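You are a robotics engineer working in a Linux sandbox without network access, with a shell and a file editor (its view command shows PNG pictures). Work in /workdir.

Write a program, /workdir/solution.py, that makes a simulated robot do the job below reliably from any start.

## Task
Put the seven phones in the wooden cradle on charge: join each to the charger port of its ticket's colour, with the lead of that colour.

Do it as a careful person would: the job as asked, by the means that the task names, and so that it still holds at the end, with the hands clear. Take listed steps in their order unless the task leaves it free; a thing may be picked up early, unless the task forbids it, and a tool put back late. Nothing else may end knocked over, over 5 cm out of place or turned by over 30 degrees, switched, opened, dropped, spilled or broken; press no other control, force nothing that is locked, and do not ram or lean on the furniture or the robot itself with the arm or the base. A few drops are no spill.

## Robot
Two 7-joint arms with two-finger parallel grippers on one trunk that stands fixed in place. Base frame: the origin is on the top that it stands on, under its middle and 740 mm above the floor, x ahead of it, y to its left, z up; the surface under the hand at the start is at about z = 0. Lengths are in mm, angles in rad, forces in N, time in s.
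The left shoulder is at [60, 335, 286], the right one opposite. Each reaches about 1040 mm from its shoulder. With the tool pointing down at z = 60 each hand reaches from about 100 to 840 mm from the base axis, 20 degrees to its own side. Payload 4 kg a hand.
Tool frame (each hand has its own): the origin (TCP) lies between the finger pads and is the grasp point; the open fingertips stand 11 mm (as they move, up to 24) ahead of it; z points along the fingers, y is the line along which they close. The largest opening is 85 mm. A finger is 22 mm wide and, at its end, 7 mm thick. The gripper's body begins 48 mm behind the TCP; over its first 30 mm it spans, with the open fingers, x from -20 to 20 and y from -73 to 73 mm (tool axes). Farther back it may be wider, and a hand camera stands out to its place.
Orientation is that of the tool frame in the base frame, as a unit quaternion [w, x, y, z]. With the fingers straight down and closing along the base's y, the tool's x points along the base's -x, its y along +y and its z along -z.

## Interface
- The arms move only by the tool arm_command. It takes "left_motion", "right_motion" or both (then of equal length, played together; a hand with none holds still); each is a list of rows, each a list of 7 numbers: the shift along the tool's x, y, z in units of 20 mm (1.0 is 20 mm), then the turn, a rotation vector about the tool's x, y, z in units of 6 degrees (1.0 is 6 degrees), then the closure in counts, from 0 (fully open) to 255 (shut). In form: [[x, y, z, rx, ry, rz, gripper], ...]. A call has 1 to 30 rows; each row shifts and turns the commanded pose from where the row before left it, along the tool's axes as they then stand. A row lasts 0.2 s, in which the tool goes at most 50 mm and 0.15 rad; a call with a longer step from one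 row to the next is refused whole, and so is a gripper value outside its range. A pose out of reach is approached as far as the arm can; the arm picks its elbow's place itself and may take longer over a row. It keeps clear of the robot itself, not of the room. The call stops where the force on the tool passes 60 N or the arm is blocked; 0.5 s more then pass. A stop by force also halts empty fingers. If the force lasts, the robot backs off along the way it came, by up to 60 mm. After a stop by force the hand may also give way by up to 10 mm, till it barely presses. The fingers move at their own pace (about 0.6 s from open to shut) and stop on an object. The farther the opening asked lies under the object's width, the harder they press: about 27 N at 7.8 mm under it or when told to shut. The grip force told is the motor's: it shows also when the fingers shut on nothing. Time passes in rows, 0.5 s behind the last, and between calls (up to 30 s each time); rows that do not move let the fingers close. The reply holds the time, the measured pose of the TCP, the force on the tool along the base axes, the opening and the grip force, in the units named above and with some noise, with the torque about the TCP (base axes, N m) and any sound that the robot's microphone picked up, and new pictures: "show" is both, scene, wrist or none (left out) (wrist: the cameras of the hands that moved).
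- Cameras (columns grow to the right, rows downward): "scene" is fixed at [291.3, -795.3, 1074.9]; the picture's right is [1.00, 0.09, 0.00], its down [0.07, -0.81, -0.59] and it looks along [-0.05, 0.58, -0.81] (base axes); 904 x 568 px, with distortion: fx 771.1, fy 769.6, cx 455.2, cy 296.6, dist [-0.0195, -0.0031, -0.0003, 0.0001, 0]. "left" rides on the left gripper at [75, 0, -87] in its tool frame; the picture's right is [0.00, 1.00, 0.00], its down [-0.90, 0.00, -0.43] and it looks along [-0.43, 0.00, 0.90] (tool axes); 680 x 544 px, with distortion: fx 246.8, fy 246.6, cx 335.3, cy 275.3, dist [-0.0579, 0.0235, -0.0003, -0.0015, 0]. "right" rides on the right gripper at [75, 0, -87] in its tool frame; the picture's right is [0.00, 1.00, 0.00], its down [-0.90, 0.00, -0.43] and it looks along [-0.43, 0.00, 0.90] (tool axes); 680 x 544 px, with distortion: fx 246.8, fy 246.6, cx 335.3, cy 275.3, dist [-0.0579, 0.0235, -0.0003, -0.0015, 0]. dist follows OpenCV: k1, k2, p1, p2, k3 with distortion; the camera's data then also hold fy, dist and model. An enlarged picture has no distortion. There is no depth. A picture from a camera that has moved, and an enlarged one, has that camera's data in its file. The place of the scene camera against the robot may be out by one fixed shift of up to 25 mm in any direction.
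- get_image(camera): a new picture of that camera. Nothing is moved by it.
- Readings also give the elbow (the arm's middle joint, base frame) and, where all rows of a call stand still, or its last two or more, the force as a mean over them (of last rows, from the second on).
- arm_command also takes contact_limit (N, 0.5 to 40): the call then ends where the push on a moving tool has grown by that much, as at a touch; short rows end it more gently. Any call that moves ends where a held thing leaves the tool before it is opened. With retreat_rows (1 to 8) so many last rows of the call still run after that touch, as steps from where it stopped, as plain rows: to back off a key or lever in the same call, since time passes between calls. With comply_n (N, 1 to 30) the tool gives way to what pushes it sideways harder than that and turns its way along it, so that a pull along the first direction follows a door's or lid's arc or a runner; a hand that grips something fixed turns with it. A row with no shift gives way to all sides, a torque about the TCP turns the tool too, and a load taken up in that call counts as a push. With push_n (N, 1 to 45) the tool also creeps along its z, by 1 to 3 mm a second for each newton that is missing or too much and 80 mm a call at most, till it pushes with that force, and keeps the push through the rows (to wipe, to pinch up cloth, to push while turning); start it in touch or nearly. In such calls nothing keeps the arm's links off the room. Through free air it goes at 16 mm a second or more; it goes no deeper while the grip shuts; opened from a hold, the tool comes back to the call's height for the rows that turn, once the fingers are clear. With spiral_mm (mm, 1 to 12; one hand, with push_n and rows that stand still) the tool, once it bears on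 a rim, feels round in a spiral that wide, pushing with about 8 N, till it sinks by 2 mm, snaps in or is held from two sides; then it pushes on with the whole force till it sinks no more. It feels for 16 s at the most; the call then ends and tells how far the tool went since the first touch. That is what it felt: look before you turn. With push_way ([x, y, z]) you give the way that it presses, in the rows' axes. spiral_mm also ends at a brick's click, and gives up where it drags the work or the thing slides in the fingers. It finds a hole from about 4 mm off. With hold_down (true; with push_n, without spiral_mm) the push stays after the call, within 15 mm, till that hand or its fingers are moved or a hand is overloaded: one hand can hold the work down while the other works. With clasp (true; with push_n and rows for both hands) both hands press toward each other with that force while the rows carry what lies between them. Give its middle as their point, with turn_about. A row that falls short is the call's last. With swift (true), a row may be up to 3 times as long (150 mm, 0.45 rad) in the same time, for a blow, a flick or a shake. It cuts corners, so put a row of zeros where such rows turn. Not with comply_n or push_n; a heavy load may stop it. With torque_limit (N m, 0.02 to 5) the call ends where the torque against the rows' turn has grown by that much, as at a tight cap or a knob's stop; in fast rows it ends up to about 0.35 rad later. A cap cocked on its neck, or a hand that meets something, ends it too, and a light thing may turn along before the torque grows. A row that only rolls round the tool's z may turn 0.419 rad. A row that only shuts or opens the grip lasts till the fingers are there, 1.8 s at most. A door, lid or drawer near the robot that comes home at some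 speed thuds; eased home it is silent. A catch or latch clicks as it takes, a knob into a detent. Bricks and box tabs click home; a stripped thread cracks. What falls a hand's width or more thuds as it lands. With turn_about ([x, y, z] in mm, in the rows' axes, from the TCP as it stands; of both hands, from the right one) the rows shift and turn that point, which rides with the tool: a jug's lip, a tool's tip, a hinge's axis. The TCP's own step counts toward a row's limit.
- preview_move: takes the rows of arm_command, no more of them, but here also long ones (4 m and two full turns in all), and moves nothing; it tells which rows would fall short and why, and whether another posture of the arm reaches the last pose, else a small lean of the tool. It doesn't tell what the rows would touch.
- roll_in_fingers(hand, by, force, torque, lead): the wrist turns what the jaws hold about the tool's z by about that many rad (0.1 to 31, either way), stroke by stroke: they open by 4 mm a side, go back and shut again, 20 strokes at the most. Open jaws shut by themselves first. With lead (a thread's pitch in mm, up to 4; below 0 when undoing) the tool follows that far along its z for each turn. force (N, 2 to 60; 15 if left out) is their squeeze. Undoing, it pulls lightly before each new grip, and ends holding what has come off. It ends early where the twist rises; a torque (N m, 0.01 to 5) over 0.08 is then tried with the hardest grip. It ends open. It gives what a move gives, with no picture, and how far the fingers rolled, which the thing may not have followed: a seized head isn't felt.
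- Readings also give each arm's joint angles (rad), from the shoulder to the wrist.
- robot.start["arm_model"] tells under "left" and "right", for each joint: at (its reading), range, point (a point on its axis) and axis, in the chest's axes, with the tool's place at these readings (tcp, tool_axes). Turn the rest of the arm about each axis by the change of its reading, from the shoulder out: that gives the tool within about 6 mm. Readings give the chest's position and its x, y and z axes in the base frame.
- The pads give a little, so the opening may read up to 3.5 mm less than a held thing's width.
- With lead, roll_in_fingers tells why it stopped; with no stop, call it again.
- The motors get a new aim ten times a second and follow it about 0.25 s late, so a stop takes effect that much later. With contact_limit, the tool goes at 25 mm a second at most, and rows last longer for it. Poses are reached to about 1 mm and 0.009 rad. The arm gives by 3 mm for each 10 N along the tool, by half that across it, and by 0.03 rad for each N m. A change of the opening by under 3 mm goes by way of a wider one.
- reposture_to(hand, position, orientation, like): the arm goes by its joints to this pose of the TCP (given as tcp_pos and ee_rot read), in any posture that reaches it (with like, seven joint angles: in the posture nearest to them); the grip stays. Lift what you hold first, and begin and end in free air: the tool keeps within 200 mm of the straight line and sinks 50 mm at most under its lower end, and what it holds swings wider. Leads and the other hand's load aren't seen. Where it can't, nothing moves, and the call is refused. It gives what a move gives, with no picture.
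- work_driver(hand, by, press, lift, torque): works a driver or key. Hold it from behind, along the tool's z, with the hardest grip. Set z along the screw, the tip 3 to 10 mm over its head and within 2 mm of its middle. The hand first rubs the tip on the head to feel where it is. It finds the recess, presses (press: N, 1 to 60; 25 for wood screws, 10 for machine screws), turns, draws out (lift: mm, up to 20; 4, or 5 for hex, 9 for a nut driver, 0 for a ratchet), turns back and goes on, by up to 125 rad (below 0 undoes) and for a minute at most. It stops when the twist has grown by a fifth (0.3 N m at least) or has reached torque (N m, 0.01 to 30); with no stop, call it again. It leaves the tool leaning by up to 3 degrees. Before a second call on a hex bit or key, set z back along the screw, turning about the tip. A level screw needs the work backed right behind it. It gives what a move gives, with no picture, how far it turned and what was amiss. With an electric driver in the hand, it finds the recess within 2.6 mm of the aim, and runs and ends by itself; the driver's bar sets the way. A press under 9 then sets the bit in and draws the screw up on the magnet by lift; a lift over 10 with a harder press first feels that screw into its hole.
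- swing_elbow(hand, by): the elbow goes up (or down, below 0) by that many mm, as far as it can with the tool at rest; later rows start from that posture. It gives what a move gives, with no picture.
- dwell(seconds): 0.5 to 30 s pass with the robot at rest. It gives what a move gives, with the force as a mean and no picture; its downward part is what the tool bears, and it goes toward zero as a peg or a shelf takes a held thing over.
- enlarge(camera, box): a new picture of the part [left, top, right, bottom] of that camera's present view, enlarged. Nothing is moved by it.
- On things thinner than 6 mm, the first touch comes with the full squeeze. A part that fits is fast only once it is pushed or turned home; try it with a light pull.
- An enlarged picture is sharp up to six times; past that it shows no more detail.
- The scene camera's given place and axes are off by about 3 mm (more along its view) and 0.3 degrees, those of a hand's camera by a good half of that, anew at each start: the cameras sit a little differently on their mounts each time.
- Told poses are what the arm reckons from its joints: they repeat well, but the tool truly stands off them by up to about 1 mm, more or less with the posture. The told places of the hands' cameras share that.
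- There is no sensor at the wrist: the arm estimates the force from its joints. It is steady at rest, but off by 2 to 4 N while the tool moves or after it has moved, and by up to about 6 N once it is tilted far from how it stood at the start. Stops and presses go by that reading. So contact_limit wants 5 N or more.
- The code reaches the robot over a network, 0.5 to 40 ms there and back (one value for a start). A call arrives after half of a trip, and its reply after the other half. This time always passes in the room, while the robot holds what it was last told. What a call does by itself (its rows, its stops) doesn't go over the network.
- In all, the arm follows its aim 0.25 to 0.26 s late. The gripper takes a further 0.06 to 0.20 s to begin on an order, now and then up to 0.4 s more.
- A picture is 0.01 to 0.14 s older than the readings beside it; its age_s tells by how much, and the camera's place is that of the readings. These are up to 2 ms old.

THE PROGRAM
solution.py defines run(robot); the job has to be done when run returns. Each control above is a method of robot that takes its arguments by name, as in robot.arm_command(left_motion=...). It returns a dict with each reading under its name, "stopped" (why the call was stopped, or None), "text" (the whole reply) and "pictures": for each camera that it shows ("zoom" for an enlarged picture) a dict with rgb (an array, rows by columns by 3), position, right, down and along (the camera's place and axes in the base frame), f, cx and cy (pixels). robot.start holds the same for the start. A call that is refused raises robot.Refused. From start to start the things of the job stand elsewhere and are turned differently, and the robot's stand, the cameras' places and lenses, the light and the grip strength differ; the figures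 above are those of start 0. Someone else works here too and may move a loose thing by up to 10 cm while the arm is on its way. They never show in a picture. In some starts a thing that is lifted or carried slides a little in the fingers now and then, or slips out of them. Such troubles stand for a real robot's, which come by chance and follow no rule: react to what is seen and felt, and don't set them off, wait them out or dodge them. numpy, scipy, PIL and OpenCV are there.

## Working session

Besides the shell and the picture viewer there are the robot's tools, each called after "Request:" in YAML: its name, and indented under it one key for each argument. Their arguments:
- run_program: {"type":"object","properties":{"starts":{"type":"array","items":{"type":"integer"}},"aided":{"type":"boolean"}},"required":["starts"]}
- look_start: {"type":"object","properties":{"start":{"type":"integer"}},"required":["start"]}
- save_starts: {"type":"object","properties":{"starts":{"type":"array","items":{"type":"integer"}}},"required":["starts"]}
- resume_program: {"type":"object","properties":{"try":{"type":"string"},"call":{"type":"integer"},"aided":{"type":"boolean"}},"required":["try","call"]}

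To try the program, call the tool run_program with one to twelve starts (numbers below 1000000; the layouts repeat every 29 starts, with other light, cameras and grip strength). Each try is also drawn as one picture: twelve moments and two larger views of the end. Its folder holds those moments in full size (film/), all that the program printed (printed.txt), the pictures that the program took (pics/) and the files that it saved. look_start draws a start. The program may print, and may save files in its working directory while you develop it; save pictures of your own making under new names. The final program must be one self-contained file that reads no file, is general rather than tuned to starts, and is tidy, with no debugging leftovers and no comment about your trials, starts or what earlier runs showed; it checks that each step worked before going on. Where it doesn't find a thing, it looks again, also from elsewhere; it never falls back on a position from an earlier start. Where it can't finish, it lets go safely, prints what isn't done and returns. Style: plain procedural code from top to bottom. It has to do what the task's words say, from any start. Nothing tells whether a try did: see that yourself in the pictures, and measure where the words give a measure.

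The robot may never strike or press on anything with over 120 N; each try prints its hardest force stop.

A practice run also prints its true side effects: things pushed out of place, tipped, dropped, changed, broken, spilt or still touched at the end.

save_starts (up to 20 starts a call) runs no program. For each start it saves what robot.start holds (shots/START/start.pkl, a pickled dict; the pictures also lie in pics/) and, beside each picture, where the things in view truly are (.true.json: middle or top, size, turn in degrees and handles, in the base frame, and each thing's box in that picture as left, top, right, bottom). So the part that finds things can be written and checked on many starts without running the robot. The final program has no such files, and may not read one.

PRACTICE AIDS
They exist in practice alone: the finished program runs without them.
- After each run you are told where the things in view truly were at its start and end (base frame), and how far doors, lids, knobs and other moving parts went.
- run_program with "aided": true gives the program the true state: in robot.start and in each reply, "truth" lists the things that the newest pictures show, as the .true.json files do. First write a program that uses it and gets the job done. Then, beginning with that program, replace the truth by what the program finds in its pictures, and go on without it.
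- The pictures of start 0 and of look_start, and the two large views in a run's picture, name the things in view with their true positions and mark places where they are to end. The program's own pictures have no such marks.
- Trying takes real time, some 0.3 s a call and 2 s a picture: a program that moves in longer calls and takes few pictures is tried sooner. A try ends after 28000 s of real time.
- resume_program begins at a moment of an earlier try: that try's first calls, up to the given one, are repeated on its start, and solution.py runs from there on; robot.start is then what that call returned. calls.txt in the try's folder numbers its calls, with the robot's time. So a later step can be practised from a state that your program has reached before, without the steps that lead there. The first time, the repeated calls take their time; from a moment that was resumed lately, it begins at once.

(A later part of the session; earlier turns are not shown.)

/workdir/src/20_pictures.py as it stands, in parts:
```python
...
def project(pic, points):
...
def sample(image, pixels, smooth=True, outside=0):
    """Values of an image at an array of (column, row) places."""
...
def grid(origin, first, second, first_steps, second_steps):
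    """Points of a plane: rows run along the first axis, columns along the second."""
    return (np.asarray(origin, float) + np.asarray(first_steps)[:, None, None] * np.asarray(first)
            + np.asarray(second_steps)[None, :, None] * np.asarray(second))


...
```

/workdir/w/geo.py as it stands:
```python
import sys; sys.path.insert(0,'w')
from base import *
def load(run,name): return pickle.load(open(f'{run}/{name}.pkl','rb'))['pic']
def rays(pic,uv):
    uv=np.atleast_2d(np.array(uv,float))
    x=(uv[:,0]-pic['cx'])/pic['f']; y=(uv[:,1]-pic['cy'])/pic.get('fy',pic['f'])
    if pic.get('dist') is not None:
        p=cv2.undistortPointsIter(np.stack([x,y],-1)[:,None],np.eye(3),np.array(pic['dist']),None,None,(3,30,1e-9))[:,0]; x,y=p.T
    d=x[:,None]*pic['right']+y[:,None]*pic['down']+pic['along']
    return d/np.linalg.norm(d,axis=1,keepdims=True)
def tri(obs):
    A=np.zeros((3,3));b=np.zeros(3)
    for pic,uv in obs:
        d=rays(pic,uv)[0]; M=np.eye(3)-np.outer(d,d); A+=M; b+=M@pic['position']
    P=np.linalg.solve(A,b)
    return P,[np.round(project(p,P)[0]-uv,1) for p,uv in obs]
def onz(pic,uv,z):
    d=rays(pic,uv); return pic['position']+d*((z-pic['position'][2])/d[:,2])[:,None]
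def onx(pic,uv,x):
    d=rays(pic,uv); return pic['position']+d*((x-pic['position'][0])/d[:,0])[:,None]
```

```bash
cd /workdir; cat src/40_survey.py src/50_plugs.py
```

```text
# ---------------------------------------------------------------- the cameras and the ports

def finger_outline(width):
    """Edges of the finger pads on the camera's side, in the tool's frame."""
    strokes = []
    for s in (-1, 1):
        inner, outer = s * (width / 2 + 1.5), s * (width / 2 + 6.5)
        strokes += [((11, inner, -11), (11, inner, 18), -s * Y), ((11, outer, -11), (11, outer, 9), s * Y)]
        strokes += 3 * [((11, inner + 0.7 * s, -13.2), (11, outer - 0.7 * s, -13.2), -Z),
                        ((11, outer + 0.7 * s, 11.4), (11, outer + 3.7 * s, 11.4), -Z)]
    return stroke_outline(strokes, 1.0)


def fit_fingers(pic, position, axes, width):
    """How far the fingers appear off their true place, in the tool's frame, and how well they fit."""
    ray = position - pic["position"]
    starts = []
    for depth in steps_along(ray / np.linalg.norm(ray), 10, 2.5):
        offset, score = best_shift(pic, pic["grey"], finger_outline(width), position + depth, axes,
                                   steps_along(pic["right"], 8, 0.4), steps_along(pic["down"], 10, 0.4))
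        starts.append((score, position + depth + offset))
    start = max(starts, key=lambda found: found[0])[1]
    fits = [fit_shape([(pic, pic["grey"])], finger_outline(width + error), start, axes,
                      [5, 5, 5, 1e-4, 1e-4, 1e-4], [1.2, 0.8, 0.5, 0.4]) for error in np.arange(-0.4, 0.41, 0.1)]
    centre, _, share = max(fits, key=lambda fit: fit[2])
    return (centre - position) @ axes, share


def calibrate_camera(hand):
    """Takes the camera's colour cast from the bench and the error of its place from the fingers."""
    set_opening(hand, 18.5)
    for x, y in ((250, 200), (220, 150), (280, 250)):
        travel(hand, np.array([x, hand.side * y, 130.0]), tool_axes(), rest=3)
        pic = look_at(hand, hand.position + hand.axes @ (11, 0, 3), 68)
        bench = bench_colour(pic["rgb"])
        if bench is not None:
            hand.balance = BENCH_RGB / BENCH_RGB[1] * bench[1] / bench
        error, share = fit_fingers(pic, hand.position, hand.axes, hand.width)
        if share > 0.7:
            hand.camera_error = error
            break
    set_opening(hand, 85)


def colour_marks(pic, row):
    """Colours and places of the patches that have the size of a row's marks, taken to lie at their height."""
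    points = grid(row.top * Z, X, Y, np.arange(200, 680.0), np.arange(-500, 500.0))
    labels = sample(pic["labels"], project(pic, points), smooth=False)
    marks = []
    for number, colour in enumerate(COLOURS, 1):
        mask = cv2.morphologyEx(np.uint8(labels == number), cv2.MORPH_OPEN, np.ones((9, 9), np.uint8))
        _, _, stats, middles = cv2.connectedComponentsWithStats(mask)
        for (_, _, across, deep, area), (j, i) in zip(stats[1:], middles[1:]):
            if row.area[0] < area < row.area[1] and area > 0.6 * across * deep and across > 0.5 * row.pitch:
                marks.append((colour, points[int(round(i)), int(round(j))]))
    return marks


def line_up(marks, pitch):
    """Finds the marks that form an even row; returns its middle, its yaw and each colour's offset, or None."""
    best = {}
    for (_, start), (_, end) in itertools.permutations(marks, 2):
        length = np.linalg.norm(end - start)
        if end[1] - start[1] < 0.8 * length or abs(length - 6 * pitch) > 0.2 * pitch:
            continue
        slots = np.linspace(start, end, 7)
        found = {}
        for colour, place in sorted(marks, key=lambda mark: mark[0] == "white"):
            distances = np.linalg.norm(slots - place, axis=1)
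            slot = np.argmin(distances) - 3
            if distances.min() < 0.15 * pitch and slot not in [taken for taken, _ in found.values()]:
                found.setdefault(colour, (slot, place))
        best = max(best, found, key=len)
    if len(best) < len(COLOURS) - 1:
        return None
    slots, places = zip(*best.values())
    run, middle = np.polyfit(slots, np.array(places), 1)
    spare = [slot for slot in range(-3, 4) if slot not in slots]
    offsets = {colour: pitch * (best[colour][0] if colour in best else spare[0]) for colour in COLOURS}
    return middle, np.arctan2(-run[0], run[1]), offsets


def frame_outline(size, offsets=(0,)):
    """Outline of the light frames round ports that stand side by side."""
    y, z = np.array(size) / 2
    strokes = []
    for offset, s in itertools.product(offsets, (-1, 1)):
        strokes += [((0, offset - y + 1, s * z), (0, offset + y - 1, s * z), Z),
                    ((0, offset + s * y, 1.2 - z), (0, offset + s * y, z - 1.2), Y)]
        strokes += strokes[-1:]
    return stroke_outline(strokes, 0.5 * len(offsets) ** 0.5)


def fit_row(pics, row, centre, axes):
    """Refines a row of ports by its frames; returns its centre, its axes and how well it fits."""
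    def outline(pic, c, a):
        offsets = row.pitch * np.arange(-3, 4)
        columns = project(pic, c + offsets[:, None] * a[:, 1])[:, 0]
        return frame_outline(row.frame, offsets[np.abs(columns / pic["grey"].shape[1] - 0.5) < 0.48])(pic, c, a)

    starts = [best_shift(pic, pic["grey"], outline, centre, axes, steps_along(axes[:, 0], 16, 0.5),
                         steps_along(axes[:, 1], 7, 0.5), line=True)[0] for pic in pics]
    return fit_shape([(pic, pic["grey"]) for pic in pics], outline, centre + np.mean(starts, 0), axes,
                     [3, 3, 2, 0.004, 1e-4, 0.02], [2.5, 1.8, 1.2, 1.0, 1.0], line=True)


def find_rows(hands):
    """Looks for the charger's labels and the phones' tickets, from new places until both rows are seen."""
    marks, rows = {kind: [] for kind in ROWS}, {}
    for x, y, z, pitch in ((420, 140, 220, 0.1), (480, 170, 230, 0.0), (300, 200, 170, 0.45), (400, 100, 280, 0.2)):
        for hand in hands:
            travel(hand, np.array([x, hand.side * y, z], float), tool_axes(pitch=pitch), rest=2)
            pic = look(hand)
            for kind, row in ROWS.items():
                marks[kind] += colour_marks(pic, row)
        rows = {kind: line_up(marks[kind], row.pitch) for kind, row in ROWS.items()}
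        if all(rows.values()):
            return rows
    raise RuntimeError("the charger's labels or the phones' tickets were not found")


def find_ports(hands):
    """Returns the centre and the axes of the port for each (colour, kind of plug)."""
    ports = {}
    for kind, (middle, yaw, offsets) in find_rows(hands).items():
        row, axes = ROWS[kind], attitude(yaw)
        centre = at_height(middle - row.behind * axes[:, 0], row.height)
        for back in (40, 70, 20):
            pics = []
            for hand in hands:
                spot = centre + hand.side * 1.8 * row.pitch * axes[:, 1]
                travel(hand, at_height(spot - back * X + hand.side * 30 * Y, CLEAR_HEIGHT + 10), tool_axes(pitch=0.3), rest=2)
                pics.append(look_at(hand, spot, 3.4 * row.pitch))
            found, found_axes, share = fit_row(pics, row, centre, axes)
            if share > 0.35:
                break
        else:
            raise RuntimeError(f"the ports for the {kind} plugs were not found")
        for colour, offset in offsets.items():
            ports[colour, kind] = SimpleNamespace(centre=at_height(found + offset * found_axes[:, 1], row.height),
                                                  axes=attitude(angles_of(found_axes)[0]))
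    return ports


# ---------------------------------------------------------------- finding plugs

def body_outline(size):
    """Outline of a plug's rounded body, without the stretch where the cable leaves it."""
    inner = size / 2 - ROUNDING

    def outline(pic, centre, axes):
        eye, strokes = (pic["position"] - centre) @ axes, []
        for k, si, sj in itertools.product(range(3), (-1, 1), (-1, 1)):
            i, j = (k + 1) % 3, (k + 2) % 3
            if (si * eye[i] > inner[i]) != (sj * eye[j] > inner[j]):
                run, middle = np.eye(3)[k], np.zeros(3)
                middle[[i, j]] = si * inner[i], sj * inner[j]
                side = np.cross(run, middle - eye)
                side *= np.sign(side @ middle) / np.linalg.norm(side)
                middle += ROUNDING * side
                strokes.append((middle - (inner[k] - 0.5) * run, middle + (inner[k] - 0.5) * run, side))
                strokes += strokes[-1:] * (k == 1)
        points, normals = stroke_outline(strokes, 0.7)(pic, centre, axes)
        pixels = project(pic, centre + points @ axes.T)
        tail = project(pic, centre - (size[0] / 2 + np.arange(1, 12))[:, None] * axes[:, 0])
        free = np.linalg.norm(pixels[:, None] - tail, axis=2).min(1) > 3.1 * pixels_per_mm(pic, centre)
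        return points[free], normals[free]
    return outline


def plug_pattern(kind):
    """Points of a plug's middle plane, with weights: above zero where its colour must show, below where not."""
    half_length, half_width = BODY[kind][:2] / 2
    parts = [(np.linspace(2 - half_length, half_length - 2, 7), np.linspace(1.5 - half_width, half_width - 1.5, 5), 0.75),
             (-half_length - np.arange(2, 19, 2), [0], 0.25),
             (np.linspace(3 - half_length, half_length - 3, 5), [-half_width - 2.5, half_width + 2.5], -0.35),
             (-half_length - np.array([3.5, 6, 9]), [-6, 6], -0.3),
             (half_length + TIP[kind] + np.array([4, 7]), [-3, 0, 3], -0.1),
             (half_length + np.array([2.5, 5]), [0.5 - half_width - 1, half_width + 0.5], -0.1)]
    points = [list(itertools.product(xs, ys)) for xs, ys, _ in parts]
    weights = [np.full(len(p), part[2] / len(p)) for p, part in zip(points, parts)]
    return np.concatenate(points), np.concatenate(weights)


def plugs_in_plane(pics, colour, points):
    """Guesses at plugs in a level grid of points 1 mm apart, from where all pictures show the colour."""
    number = COLOURS.index(colour) + 1
    mask = np.uint8(np.all([sample(pic["labels"], project(pic, points), smooth=False) == number for pic in pics], 0))
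    thickness = cv2.distanceTransform(mask, cv2.DIST_L2, 5)
    count, blobs = cv2.connectedComponents(np.uint8(thickness > 4))
    yaws, image, guesses = np.radians(np.arange(-180, 180, 6)), mask.astype(np.float32), []
    turns = np.array([attitude(yaw)[:2, :2] for yaw in yaws])
    for blob in range(1, count):
        middles = np.argwhere(blobs == blob)
        if len(middles) > 900:
            continue
        for kind in BODY:
            pattern, weights = plug_pattern(kind)
            places = middles[:, None, None] + pattern @ turns.transpose(0, 2, 1)
            scores = sample(image, places[..., ::-1]) @ weights
            for _ in range(2):
                m, t = np.unravel_index(np.argmax(scores), scores.shape)
                guesses.append(SimpleNamespace(colour=colour, kind=kind, centre=points[tuple(middles[m])],
                                               axes=attitude(yaws[t]), score=scores[m, t]))
                scores[np.linalg.norm(middles - middles[m], axis=1) < 9] = 0
    return guesses


def distinct(guesses, least):
    """The best guess at each place, best first."""
    kept = []
    for guess in sorted(guesses, key=lambda g: -g.score):
        apart = [np.any(np.abs((guess.centre - k.centre)[:2] @ k.axes[:2, :2]) > (20, 9)) for k in kept]
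        if guess.score > least and all(apart):
            kept.append(guess)
    return kept


def fit_plug(pics, guess):
    """Fits both kinds of body near a guess and returns the plug that fits best."""
    views = [(pic, colour_strength(pic, guess.colour)) for pic in pics]
    fits = []
    for kind, roll in itertools.product(BODY, (0, -1.2, 1.2)):
        centre, axes, share = fit_shape(views, body_outline(BODY[kind]), guess.centre, guess.axes @ attitude(roll=roll),
                                        [3, 3, 4, 0.3, 0.2, 0.15], [3, 2, 1.2, 0.8, 0.6])
        fits.append(SimpleNamespace(colour=guess.colour, kind=kind, centre=centre, axes=axes,
                                    score=share - 0.06 * abs(roll)))
    return max(fits, key=lambda fit: fit.score)


def patch(spot, reach, height):
    steps = np.arange(-reach, reach + 0.1)
    return grid(at_height(spot, height), X, Y, steps, steps)


def hand_for(job, y):
    return job.hands[0] if y > 20 else job.hands[1]


def use_hand(job, hand):
    """Gets the other hand out of this one's way."""
    for other in job.hands:
        rest = np.array([260.0, other.side * 350.0, 240.0])
        if other is not hand and np.linalg.norm(other.position - rest) > 30:
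            travel(other, rest, tool_axes(yaw=other.side * 0.6))
    if hand.joints[2] < -0.75:
        take_home_posture(hand)


def hover(hand, spot):
    travel(hand, at_height(spot, CLEAR_HEIGHT), tool_axes(), rest=1)


def yaw_allowed(hand, spot, yaw):
    """The nearest yaw that the wrist reaches there without the elbow swinging far outward."""
    return hand.side * np.clip(hand.side * yaw, -np.clip((470 - hand.side * spot[1]) / 250, 0.3, 1.0), 1.2)


def scan_bench(job, shifted=0.0):
    """Looks over the whole bench in front of the charger and returns guesses at plugs, best first."""
    guesses = []
    for offset in (270, 0, -270):
        spot = job.charger.centre + job.charger.axes @ (-90 - shifted, offset + shifted, 0)
        hand = hand_for(job, spot[1])
        use_hand(job, hand)
        set_opening(hand, 85)
        hover(hand, spot + 50 * X)
        pic = look_at(hand, at_height(spot, 0), 420)
        for colour in COLOURS:
            guesses += plugs_in_plane([pic], colour, patch(spot, 190, 4))
    return [g for colour in COLOURS for g in distinct([g for g in guesses if g.colour == colour], 0.55)
            if (g.centre - job.charger.centre)[0] < 0 or abs((g.centre - job.charger.centre)[1]) > 200]


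def close_views(hand, spot):
    """Three enlarged pictures of a spot; the last is taken with the fingers right above it."""
    set_opening(hand, 85)
    pics, outward = [], hand.side * np.clip(380 - hand.side * spot[1], 0, 50)
    for offset in ((65, outward, 0), (65, outward - 100 * hand.side, 0), (0, 0, 0)):
        hover(hand, spot + offset)
        pics.append(look_at(hand, spot, 150))
    return pics


def plugs_in_views(pics, colour, spot):
    """The plugs of a colour that close views of a spot show, nearest first."""
    guesses = [g for height in (4, 9, 14, 20, 26, 32, 38, 45)
               for g in plugs_in_plane(pics, colour, patch(spot, 70, height))]
    plugs = [fit_plug(pics, guess) for guess in distinct(guesses, 0.5)[:3]]
    return sorted(distinct(plugs, 0.35), key=lambda plug: np.linalg.norm(plug.centre - spot))


def clutter_in_views(pics, spot):
    """Points on the middle lines of cables and inside plugs round a spot, and the colour number of each."""
    heights = np.arange(0.5, 90, 1.5)
    points = patch(spot, 66, 0)[::2, ::2, None] + heights[:, None] * Z
    depths, numbers = [], []
    for pic in pics:
        labels = np.where(pic["labels"] == BENCH, 0, pic["labels"])
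        inside = sum(cv2.distanceTransform(np.uint8(labels == n), cv2.DIST_L2, 5) for n in range(1, BENCH))
        pixels = project(pic, points)
        depths.append(sample(inside, pixels) * ((points - pic["position"]) @ pic["along"]) / pic["f"])
        numbers.append(sample(labels, pixels, smooth=False))
    depth = np.min(depths, 0) * np.all(np.equal(numbers, numbers[0]), 0)
    padded = np.pad(depth, ((0, 0), (0, 0), (3, 3)))
    highest = np.max([padded[..., k:k + len(heights)] for k in range(7)], 0)
    chosen = (depth > 0.7) & (depth >= highest)
    return points[chosen], numbers[0][chosen], depth[chosen]
```

```bash
cd /workdir; cat src/60_grasp.py src/70_insert.py src/90_run.py; cat w/dev.py w/lib.py w/build.sh w/lg.py w/ex.py w/sc.py w/ed.py w/x1.py w/x2.py
```

```text
# ---------------------------------------------------------------- picking plugs up

def pick_up(hand, plug):
    if plug.centre[2] < BODY[plug.kind][2] / 2 + 2.2:
        plug.centre = at_height(plug.centre, BODY[plug.kind][2] / 2)
    yaw = yaw_allowed(hand, plug.centre, angles_of(plug.axes)[0])
    axes = attitude(yaw)
    turn = abs(wrapped(angles_of(plug.axes)[0] - yaw))
    length, width, height = BODY[plug.kind]
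    set_opening(hand, width * np.cos(turn) + length * np.sin(turn) + 7)
    spot = plug.centre - (14.5 - length / 2) * plug.axes[:, 0]
    floor = max(plug.centre[2] - height / 2 - 1.5, 0)
    travel(hand, at_height(spot, floor + FINGERTIP + 16), axes @ FINGERS_DOWN)
    move(hand, (at_height(spot, floor + FINGERTIP + 0.8), axes @ FINGERS_DOWN), step=5, contact_limit=8)
    held = SimpleNamespace(colour=plug.colour, kind=plug.kind, centre=(plug.centre - hand.position) @ hand.axes * (1, 0, 1),
                           axes=FINGERS_DOWN)
    work_fingers(hand, 0)
    if abs(hand.width - width) > 1.5:
        work_fingers(hand, width + 7)
        shift(hand, 30 * Z)
        return None
    move(hand, (hand.position + (-6, 0, 8), hand.axes), (hand.position + (-12, 0, 40), hand.axes), step=15)
    return held


# ---------------------------------------------------------------- plugging in

def look_at_held(hand, held):
    """Takes a picture of the held plug and what lies ahead of it, and measures anew how the plug sits."""
    pic = look_at(hand, hand.position + hand.axes @ (held.centre - 9 * X), 66)
    image, outline = colour_strength(pic, held.colour), body_outline(BODY[held.kind] - 0.45 * Y)
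    centre, axes = hand.position + hand.axes @ held.centre, hand.axes @ held.axes
    offset, _ = best_shift(pic, image, outline, centre, axes, steps_along(axes[:, 0], 10, 0.4), steps_along(axes[:, 1], 1.6, 0.4))
    centre, axes, held.score = fit_shape([(pic, image)], outline, centre + offset, axes,
                                         [4, 2, 0.05, 1e-4, 0.1, 1e-4], [2, 1.2, 0.8, 0.5, 0.5])
    held.centre, held.axes = (centre - hand.position) @ hand.axes, hand.axes.T @ axes
    return pic


def measure_port(pic, port, kind):
    outline = frame_outline(ROWS[kind].frame)
    offset, _ = best_shift(pic, pic["grey"], outline, port.centre, port.axes,
                           steps_along(port.axes[:, 0], 5, 0.25), steps_along(port.axes[:, 1], 4, 0.25), line=True)
    return fit_shape([(pic, pic["grey"])], outline, port.centre + offset, port.axes,
                     [3, 3, 0.02, 1e-4, 1e-4, 1e-4], [0.8, 0.6, 0.5], line=True)


def pose_before_port(held, mouth, port_axes, gap):
    """Tool pose that holds the plug's tip gap mm in front of a port's mouth."""
    axes = port_axes @ held.axes.T
    centre = mouth - (gap + TIP[held.kind] + BODY[held.kind][0] / 2) * port_axes[:, 0]
    return centre - axes @ held.centre, axes


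def plug_in(hand, held, port):
    ahead = port.axes[:, 0]
    position, axes = pose_before_port(held, port.centre, port.axes, 8)
    move(hand, (at_height(hand.position, 108), hand.axes), (at_height(position - 10 * ahead, 112), axes),
         (position - 10 * ahead, axes), (position, axes), step=25, rest=2)
    for lift in (0, 0, 1.5, -1.5, 3, -3):
        for _ in range(3):
            pic = look_at_held(hand, held)
            mouth, _, share = measure_port(pic, port, held.kind)
            position, axes = pose_before_port(held, mouth + lift * Z, port.axes, 6)
            miss = (position - hand.position) @ port.axes
            turn = Rotation.from_matrix(hand.axes.T @ axes).magnitude()
            move(hand, (position, axes), step=10, rest=1)
            if np.abs(miss[1:]).max() < 2 and turn < 0.04:
                break
        start = hand.position
        reply = shift(hand, (6 + TIP[held.kind] + 6.5) * ahead, step=2.5, contact_limit=16)
        if "snap" in reply["text"]:
            shift(hand, -4 * ahead)
            work_fingers(hand, BODY[held.kind][1] + 7)
            move(hand, (hand.position - 3 * ahead, hand.axes), (at_height(hand.position - 3 * ahead, CLEAR_HEIGHT), hand.axes), step=25)
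            return True
        move(hand, (start - 2 * ahead, hand.axes), step=10, rest=1)
    work_fingers(hand, 25)
    return False


def connect(job, colour, kind):
    port = job.ports[colour, kind]
    for attempt in range(2):
        for guess in sorted([g for g in job.guesses if g.colour == colour], key=lambda g: -g.score)[:2]:
            hand = hand_for(job, (guess.centre[1] + port.centre[1]) / 2)
            use_hand(job, hand)
            pics = close_views(hand, guess.centre)
            plugs = [p for p in plugs_in_views(pics, colour, guess.centre) if p.kind == kind]
            if plugs:
                held = pick_up(hand, plugs[0])
                if held and plug_in(hand, held, port):
                    job.guesses = [g for g in job.guesses if g is not guess]
                    return True
                break
        job.guesses = scan_bench(job)
    return False


def run(robot):
    job = SimpleNamespace(hands=[new_hand(robot, name) for name in ("left", "right")])
    for hand in job.hands:
        take_home_posture(hand)
    for hand in job.hands:
        calibrate_camera(hand)
    job.ports = find_ports(job.hands)
    wide = [port for (_, kind), port in job.ports.items() if kind == "wide"]
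    job.charger = SimpleNamespace(centre=np.mean([port.centre for port in wide], 0), axes=wide[0].axes)
    job.guesses = sorted(scan_bench(job), key=lambda g: -g.centre[1])
    order = ["yellow", "blue", "red", "white", "purple", "green", "orange"]
    for colour, kind in ORDER(order):
        print(colour, kind, connect(job, colour, kind))
        DEV_SNAP(job)


# ================= DEV ONLY =================
import pickle as _pickle, copy as _copy, time as _time
_D = SimpleNamespace(n=0, clock=0.0, log=open('log.txt', 'w'), rec=open('rec.pkl', 'wb'), depth=0, truth=None)
np.set_printoptions(precision=2, suppress=True, linewidth=200)
def _lite(v, d=0):
        if 'rgb' in v: return {k: x for k, x in v.items() if not (isinstance(x, np.ndarray) and x.size > 20)}
        if 'pictures' in v: return {k: x for k, x in v.items() if k in ('stopped', 'clock')}
        return {k: _lite(x, d+1) for k, x in v.items()}
    if isinstance(v, SimpleNamespace):
        return SimpleNamespace(**{k: _lite(x, d+1) for k, x in vars(v).items() if k not in ('robot', 'lens') and not callable(x)})
    if isinstance(v, (list, tuple)): return type(v)(_lite(x, d+1) for x in v)
    if callable(v): return None
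    return v
def _short(v):
        if 'rgb' in v: return 'pic%s' % v.get('n')
        if 'pictures' in v: return 'reply(%s)' % v['stopped']
        return '{%d}' % len(v)
    if isinstance(v, SimpleNamespace):
        if hasattr(v, 'side'): return v.name
        if hasattr(v, 'hands'): return 'job'
        out = []
        for k, x in vars(v).items():
            if k == 'axes' and x is not None:
                a = x if x[2, 2] > -0.5 else FINGERS_DOWN @ x
                out.append('ypr' + str(np.degrees(angles_of(a)).round(1)))
            elif k in ('colour', 'kind', 'centre'): out.append(_short(x))
            else: out.append(k + '=' + _short(x))
        return '<' + ' '.join(out) + '>'
    if isinstance(v, (list, tuple)):
        return '[%d]' % len(v) if len(v) > 4 else '(' + ', '.join(_short(x) for x in v) + ')'
    if isinstance(v, np.ndarray): return str(v) if v.size <= 4 else 'A%s' % (v.shape,)
    if isinstance(v, (float, np.floating)): return '%.2f' % v
    return str(v)
def LOG(*a):
    print('#%d t%.0f' % (_D.n, _D.clock), '  ' * _D.depth, *[x if isinstance(x, str) else _short(x) for x in a], file=_D.log, flush=True)
def _watch(name):
    f = globals().get(name)
    if f is None: return
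    def g(*a, **k):
        before, n0 = _copy.deepcopy(_lite(a)), _D.n
        args = ' '.join(_short(x) for x in a if not (isinstance(x, SimpleNamespace) and hasattr(x, 'hands')))
        if name in _OUTER: LOG('>' + name, args)
        _D.depth += 1
        try: r = f(*a, **k)
        finally: _D.depth -= 1
        if name == 'look_at_held': LOG(name, a[1], r)
        else: LOG(name, '' if name in _OUTER or name in _NOARGS else args, '=', r)
        _pickle.dump((name, n0, _D.n, before, _lite(r)), _D.rec); _D.rec.flush()
        return r
    globals()[name] = g
_OUTER = ('connect', 'drag_out', 'plug_in', 'put_down')
_NOARGS = ('fit_fingers', 'fit_row', 'measure_port', 'plugs_in_views', 'plan_grip', 'find_ports', 'plan_pinch', 'free_place')
for _n in ('fit_fingers', 'fit_row', 'scan_bench', 'plugs_in_views', 'pick_up', 'look_at_held', 'measure_port', 'plan_grip', 'plan_pinch', 'free_place', 'is_seated', 'find_ports') + _OUTER: _watch(_n)
_prepared = prepared
def prepared(hand, pic):
    pic.update(n=_D.n, balance=hand.balance, hand=hand.name, tcp=hand.position, tool=hand.axes, width=hand.width)
    return _prepared(hand, pic)
class _Robot:
    def __init__(self, robot): self.r, self.start = robot, robot.start
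    def __getattr__(self, name):
        def call(**k):
            _D.n += 1
            r = getattr(self.r, name)(**k)
            _D.clock = r.get('clock', _D.clock)
            h = 'left' if 'left_motion' in k else 'right'
            extra = [l for l in r['text'].split('\n') if l.strip() and not l.startswith(('left', 'right', 'chest', 'clock', 'stops so far', 'hardest press'))]
            if name == 'arm_command' and (r['stopped'] or extra or 'contact_limit' in k or 'push_n' in k or np.linalg.norm(r[h + '_force']) > 8):
                LOG('move', h, np.array(r[h + '_tcp_pos']), 'F', np.array(r[h + '_force']), 'w', r[h + '_grip_width'], ' | '.join(extra).replace('the force on the tool changed by as much as was asked','limit').split('; the commanded')[0][:200])
            if name == 'arm_command' and r['left_elbow'][1] > 470: LOG('ELBOW', np.array(r['left_elbow']), np.array(r['left_tcp_pos']))
            return r
        return call
def DEV_SNAP(job):
    job.hands[0].robot.get_image(camera='scene'); LOG('scene')
_run = run
def run(robot):
    t = _time.time()
    try: _run(_Robot(robot))
    finally: LOG('END real', _time.time() - t, 'cpu', _time.process_time())
import glob,sys,pickle,json,os
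sys.path.insert(0,'/workdir/w')
for _f in sorted(glob.glob('/workdir/src/*.py')): exec(compile(open(_f).read(),_f,'exec'))
from mont import mont
import geo
np.set_printoptions(precision=2,suppress=True,linewidth=170)
def loadall(run,name): return pickle.load(open(f'{run}/{name}.pkl','rb'))
PAL=np.array([[0,0,0],[0,0,255],[0,140,255],[0,255,255],[0,220,0],[255,60,0],[220,0,160],[255,255,255],[60,70,50]],np.uint8)
def labimg(p): return PAL[p['labels']]
_cal={}
def calpic(run,name,h):
    if (run,h) not in _cal:
        d=loadall(run,'fin_'+h); pic=d['pic']; st=d['state']; add_colours(pic,np.ones(3))
        err,share=fit_fingers(pic,np.array(st[h+'_tcp_pos']),geo.quat_R(st[h+'_ee_rot']),st[h+'_grip_width'])
        b=bench_colour(pic['rgb']); _cal[run,h]=err,BENCH_RGB/BENCH_RGB[1]*b[1]/b
    err,bal=_cal[run,h]
    d=loadall(run,name); p=d['pic']; p['position']=p['position']-geo.quat_R(d['state'][h+'_ee_rot'])@err; add_colours(p,bal)
    return p
def truth_plugs(start):
    out={}
    for f in glob.glob(f'/workdir/shots/{start%29}/pics/*.true.json'):
        for t in json.load(open(f))['things']:
            if t['name'].endswith('plug'):
                c,k,_=t['name'].split(); out[c,k]=t
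    return out
def draw_plug(im,pic,p,col=(255,0,255)):
    pts,n=body_outline(BODY[p.kind])(pic,p.centre,p.axes)
    for u,v in project(pic,p.centre+pts@p.axes.T): cv2.circle(im,(int(round(u*4)),int(round(v*4))),3,col,-1,cv2.LINE_AA,2)
def bgr(p): return p['rgb'][...,::-1].copy()
def records(run,name=None):
    out=[]
    with open(f'/workdir/runs/{run}/rec.pkl','rb') as f:
        while True:
            try: r=pickle.load(f)
            except Exception: break
            if name is None or r[0]==name: out.append(r)
    return out
_pm={}
def picfile(run,n):
    if run not in _pm:
        calls=[int(l.split()[0]) for l in open(f'/workdir/runs/{run}/calls.txt') if 'enlarge' in l or 'get_image' in l]
        fs=sorted([f for f in glob.glob(f'/workdir/runs/{run}/pics/*.png') if not os.path.basename(f).startswith('000_')],key=lambda f:int(os.path.basename(f).split('_')[0]))
        if len(calls)!=len(fs): print('picmap mismatch',len(calls),len(fs))
        _pm[run]=dict(zip(calls[len(calls)-len(fs):],fs))
    return _pm[run][n]
def full(run,p):
    p=dict(p); p['rgb']=cv2.imread(picfile(run,p['n']))[...,::-1].copy()
    add_colours(p,p['balance']); return p
def dots(im,px,col=(255,0,255),r=1):
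    for u,v in np.reshape(px,(-1,2)): cv2.circle(im,(int(round(u*4)),int(round(v*4))),4*r,col,-1,cv2.LINE_AA,2)
    return im
def label(im,t):
    im=im[::-1,::-1].copy(); cv2.putText(im,str(t),(5,30),0,0.9,(0,255,255),2); return im[::-1,::-1].copy()
if os.path.exists('/workdir/w/m.png'): os.remove('/workdir/w/m.png')
#!/bin/sh
# usage: build.sh [final | extra.py ...]
cd /workdir
if [ "$1" = final ]; then cat src/*.py > solution.py; else cat src/*.py w/dev.py "$@" > solution.py; fi
python3 -m py_compile solution.py && rm -rf __pycache__ && wc -l solution.py
import sys,re
# usage: lg.py run [colour kind | fail | all] 
run=sys.argv[1]; sel=' '.join(sys.argv[2:]) or 'fail'
blocks=[];cur=[]
for l in open(f'/workdir/runs/{run}/log.txt'):
    l=l.rstrip()
    if re.match(r'#\d+ t\d+  >connect',l): blocks.append(cur); cur=[]
    cur.append(l)
blocks.append(cur)
def c(l):
    l=re.sub(r' +',' ',l); l=re.sub(r' t\d+ ',' ',l,count=1); l=l.replace('score=','s').replace('A(3, 3), ','').replace('plugs_in_views','seen').replace('look_at_held','held').replace('measure_port','port').replace('[ ','[').replace(' ]',']')
    l=re.sub(r'(\d+\.\d)\d+(?=[ \]])',r'\1',l); l=re.sub(r'stopped in row \d+ \(\w+ hand\): ','STOP ',l)
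    return l[:190]
for b in blocks:
    t='\n'.join(b)
    if sel=='all' or (sel=='fail' and 'connect  = False' in t) or (b and sel in b[0]):
        for l in b:
            if ' scene' in l or 'scan_bench' in l or '>plug_in' in l: continue
            print(c(l))
from lib import *
run=sys.argv[1]; cols=int(sys.argv[2]) if len(sys.argv)>2 else 4
L=[label(cv2.imread(picfile(run,int(l.split()[0][1:]))),l.split('exp')[1].strip()[:30]) for l in open(f'/workdir/runs/{run}/log.txt') if ' exp ' in l]
mont(L,'/workdir/w/m.png',cols,w=1800//cols,gamma=0.8)
from lib import *
import re
def scenes(run):
    return [picfile(run,int(l.split()[0][1:])) for l in open(f'/workdir/runs/{run}/log.txt') if l.rstrip().endswith(' scene')]
if __name__=='__main__':
    L=[]
    for run in sys.argv[1:]:
        L.append(cv2.imread(sorted(glob.glob(f'runs/{run}/film/*'))[-1]))
    print(sorted(glob.glob(f'runs/{run}/film/*')))
def sub(f,*pairs):
    f='/workdir/'+f; s=open(f).read()
    for a,b in zip(pairs[::2],pairs[1::2]):
        assert a in s,(f,a)
        s=s.replace(a,b)
    open(f,'w').write(s)
def between(f,a,b,new):
    f='/workdir/'+f; s=open(f).read(); i=s.index(a); j=s.index(b,i+1) if b else len(s)
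    open(f,'w').write(s[:i]+new+s[j:])
def ORDER(order):
    if _D.variant: return [(c, k) for k in ("wide", "narrow") for c in order]
    return [(c, k) for c in order for k in ("wide", "narrow")]
_run1 = _run
def _run(robot):
    _D.variant = robot.start['left_tcp_pos'][0] < 440
    _run1(robot)
def _run(robot):
    L, R = [new_hand(robot, n) for n in ("left", "right")]
    for h in (L, R): take_home_posture(h)
    calibrate_camera(L)
    job = SimpleNamespace(hands=[L, R])
    spot = np.array([348., 281, 4])
    p = [p for p in plugs_in_views(close_views(L, spot), 'yellow', spot) if p.kind == 'wide'][0]
    travel(R, np.array([260., 20, 130]), tool_axes(1.5, 0.9))
    held = pick_up(L, p)
    def pic(): look_at(R, np.array([270., 280, 90]), 480); LOG('exp', L.position)
    for z in (70, 110, 150, 200, 260):
        move(L, (np.array([330., 281, z]), tool_axes()), step=20, rest=3); pic()
    for x, z in ((330, 150), (330, 100), (330, 47)):
        move(L, (np.array([x, 281., z]), tool_axes()), step=20, rest=3); pic()
    for yaw, pitch, roll in ((0, -0.5, 0), (0, 0, 0.5), (0, 0, -0.5)):
        move(L, (np.array([330., 281, 150]), tool_axes(yaw, pitch, roll)), step=20, rest=3); pic()
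    move(L, (np.array([330., 281, 47]), tool_axes()), step=20, rest=3); pic()
```

View /workdir/w/top0.jpg

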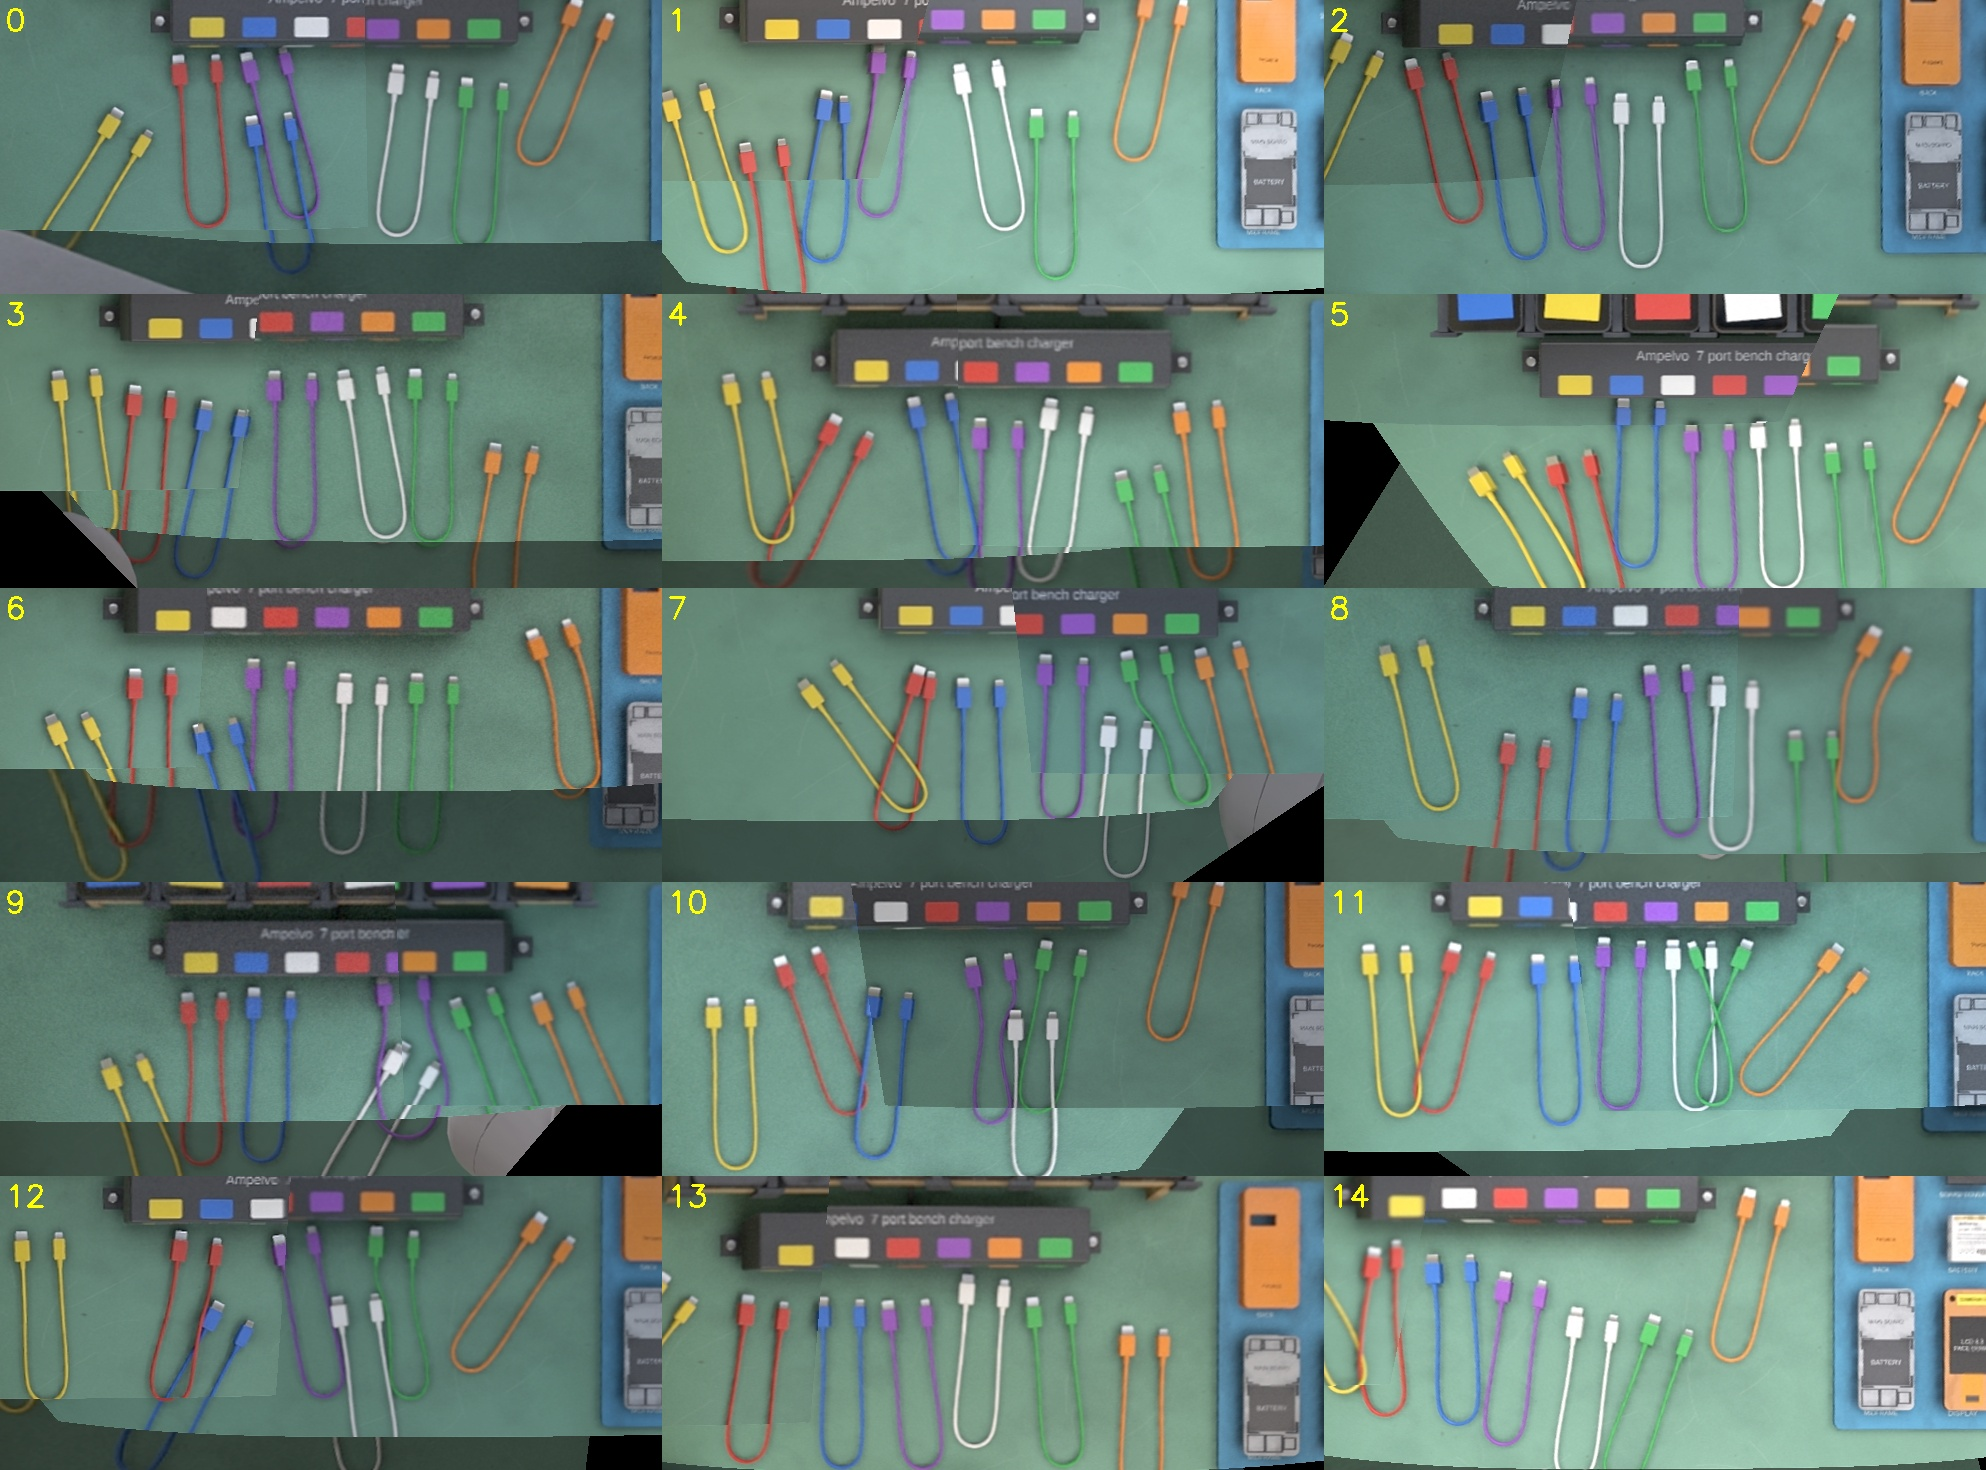

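View /workdir/start0/pics/000_scene.png

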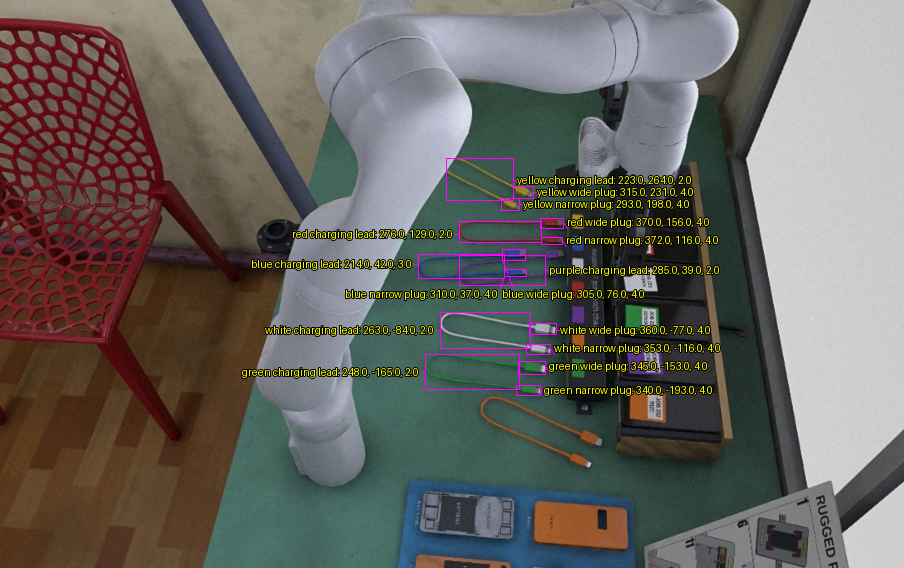

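```bash
cd /workdir; cat w/mont.py; cat > w/t11.py <<'E'
from lib import *
L=[]
for s in (0,3,4,5,7,13):
    st=pickle.load(open(f'shots/{s}/start.pkl','rb')); p=st['pictures']['scene']
    pts=grid(np.zeros(3),X,Y,np.arange(750,-200,-1.5),np.arange(750,-650,-1.5))
    im=sample(p['rgb'],project(p,pts))[...,::-1].copy()
    for x in range(-200,750,100):
        r=int((750-x)/1.5); cv2.line(im,(0,r),(30,r),(0,255,255),1); cv2.putText(im,str(x),(32,r+5),0,0.5,(0,255,255),1)
    for y in range(-600,750,100):
        c=int((750-y)/1.5); cv2.line(im,(c,0),(c,20),(0,255,255),1); cv2.putText(im,str(y),(c-15,35),0,0.5,(0,255,255),1)
    cv2.putText(im,'s%d'%s,(100,80),0,1,(0,0,255),2)
    L.append(im)
cv2.imwrite('w/m.png',np.vstack([np.hstack(L[i:i+2]) for i in (0,2,4)]))
E
python3 w/t11.py
```

```text
import sys, cv2, numpy as np
def mont(files, out, cols=3, rot=True, w=680, gamma=1.0):
    ims=[]
    for f in files:
        im=cv2.imread(f) if isinstance(f,str) else f
        if rot: im=im[::-1,::-1].copy()
        h=int(w*0.8)
        s=min(w/im.shape[1],h/im.shape[0]); im=cv2.resize(im,(int(im.shape[1]*s),int(im.shape[0]*s)),interpolation=cv2.INTER_AREA if s<1 else cv2.INTER_CUBIC)
        if gamma!=1: im=(255*(im/255.)**gamma).astype(np.uint8)
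        c=np.zeros((h,w,3),np.uint8); c[:im.shape[0],:im.shape[1]]=im
        if isinstance(f,str): cv2.putText(c,f.split('/')[-1],(5,20),0,0.6,(0,255,255),2)
        ims.append(c)
    while len(ims)%cols: ims.append(ims[0]*0)
    cv2.imwrite(out,np.vstack([np.hstack(ims[i:i+cols]) for i in range(0,len(ims),cols)]))
if __name__=='__main__':
    import os
    mont(sys.argv[3:],sys.argv[1],int(sys.argv[2]),gamma=float(os.environ.get('G',1)),w=int(os.environ.get('W',680)),rot=int(os.environ.get('ROT',1)))
```

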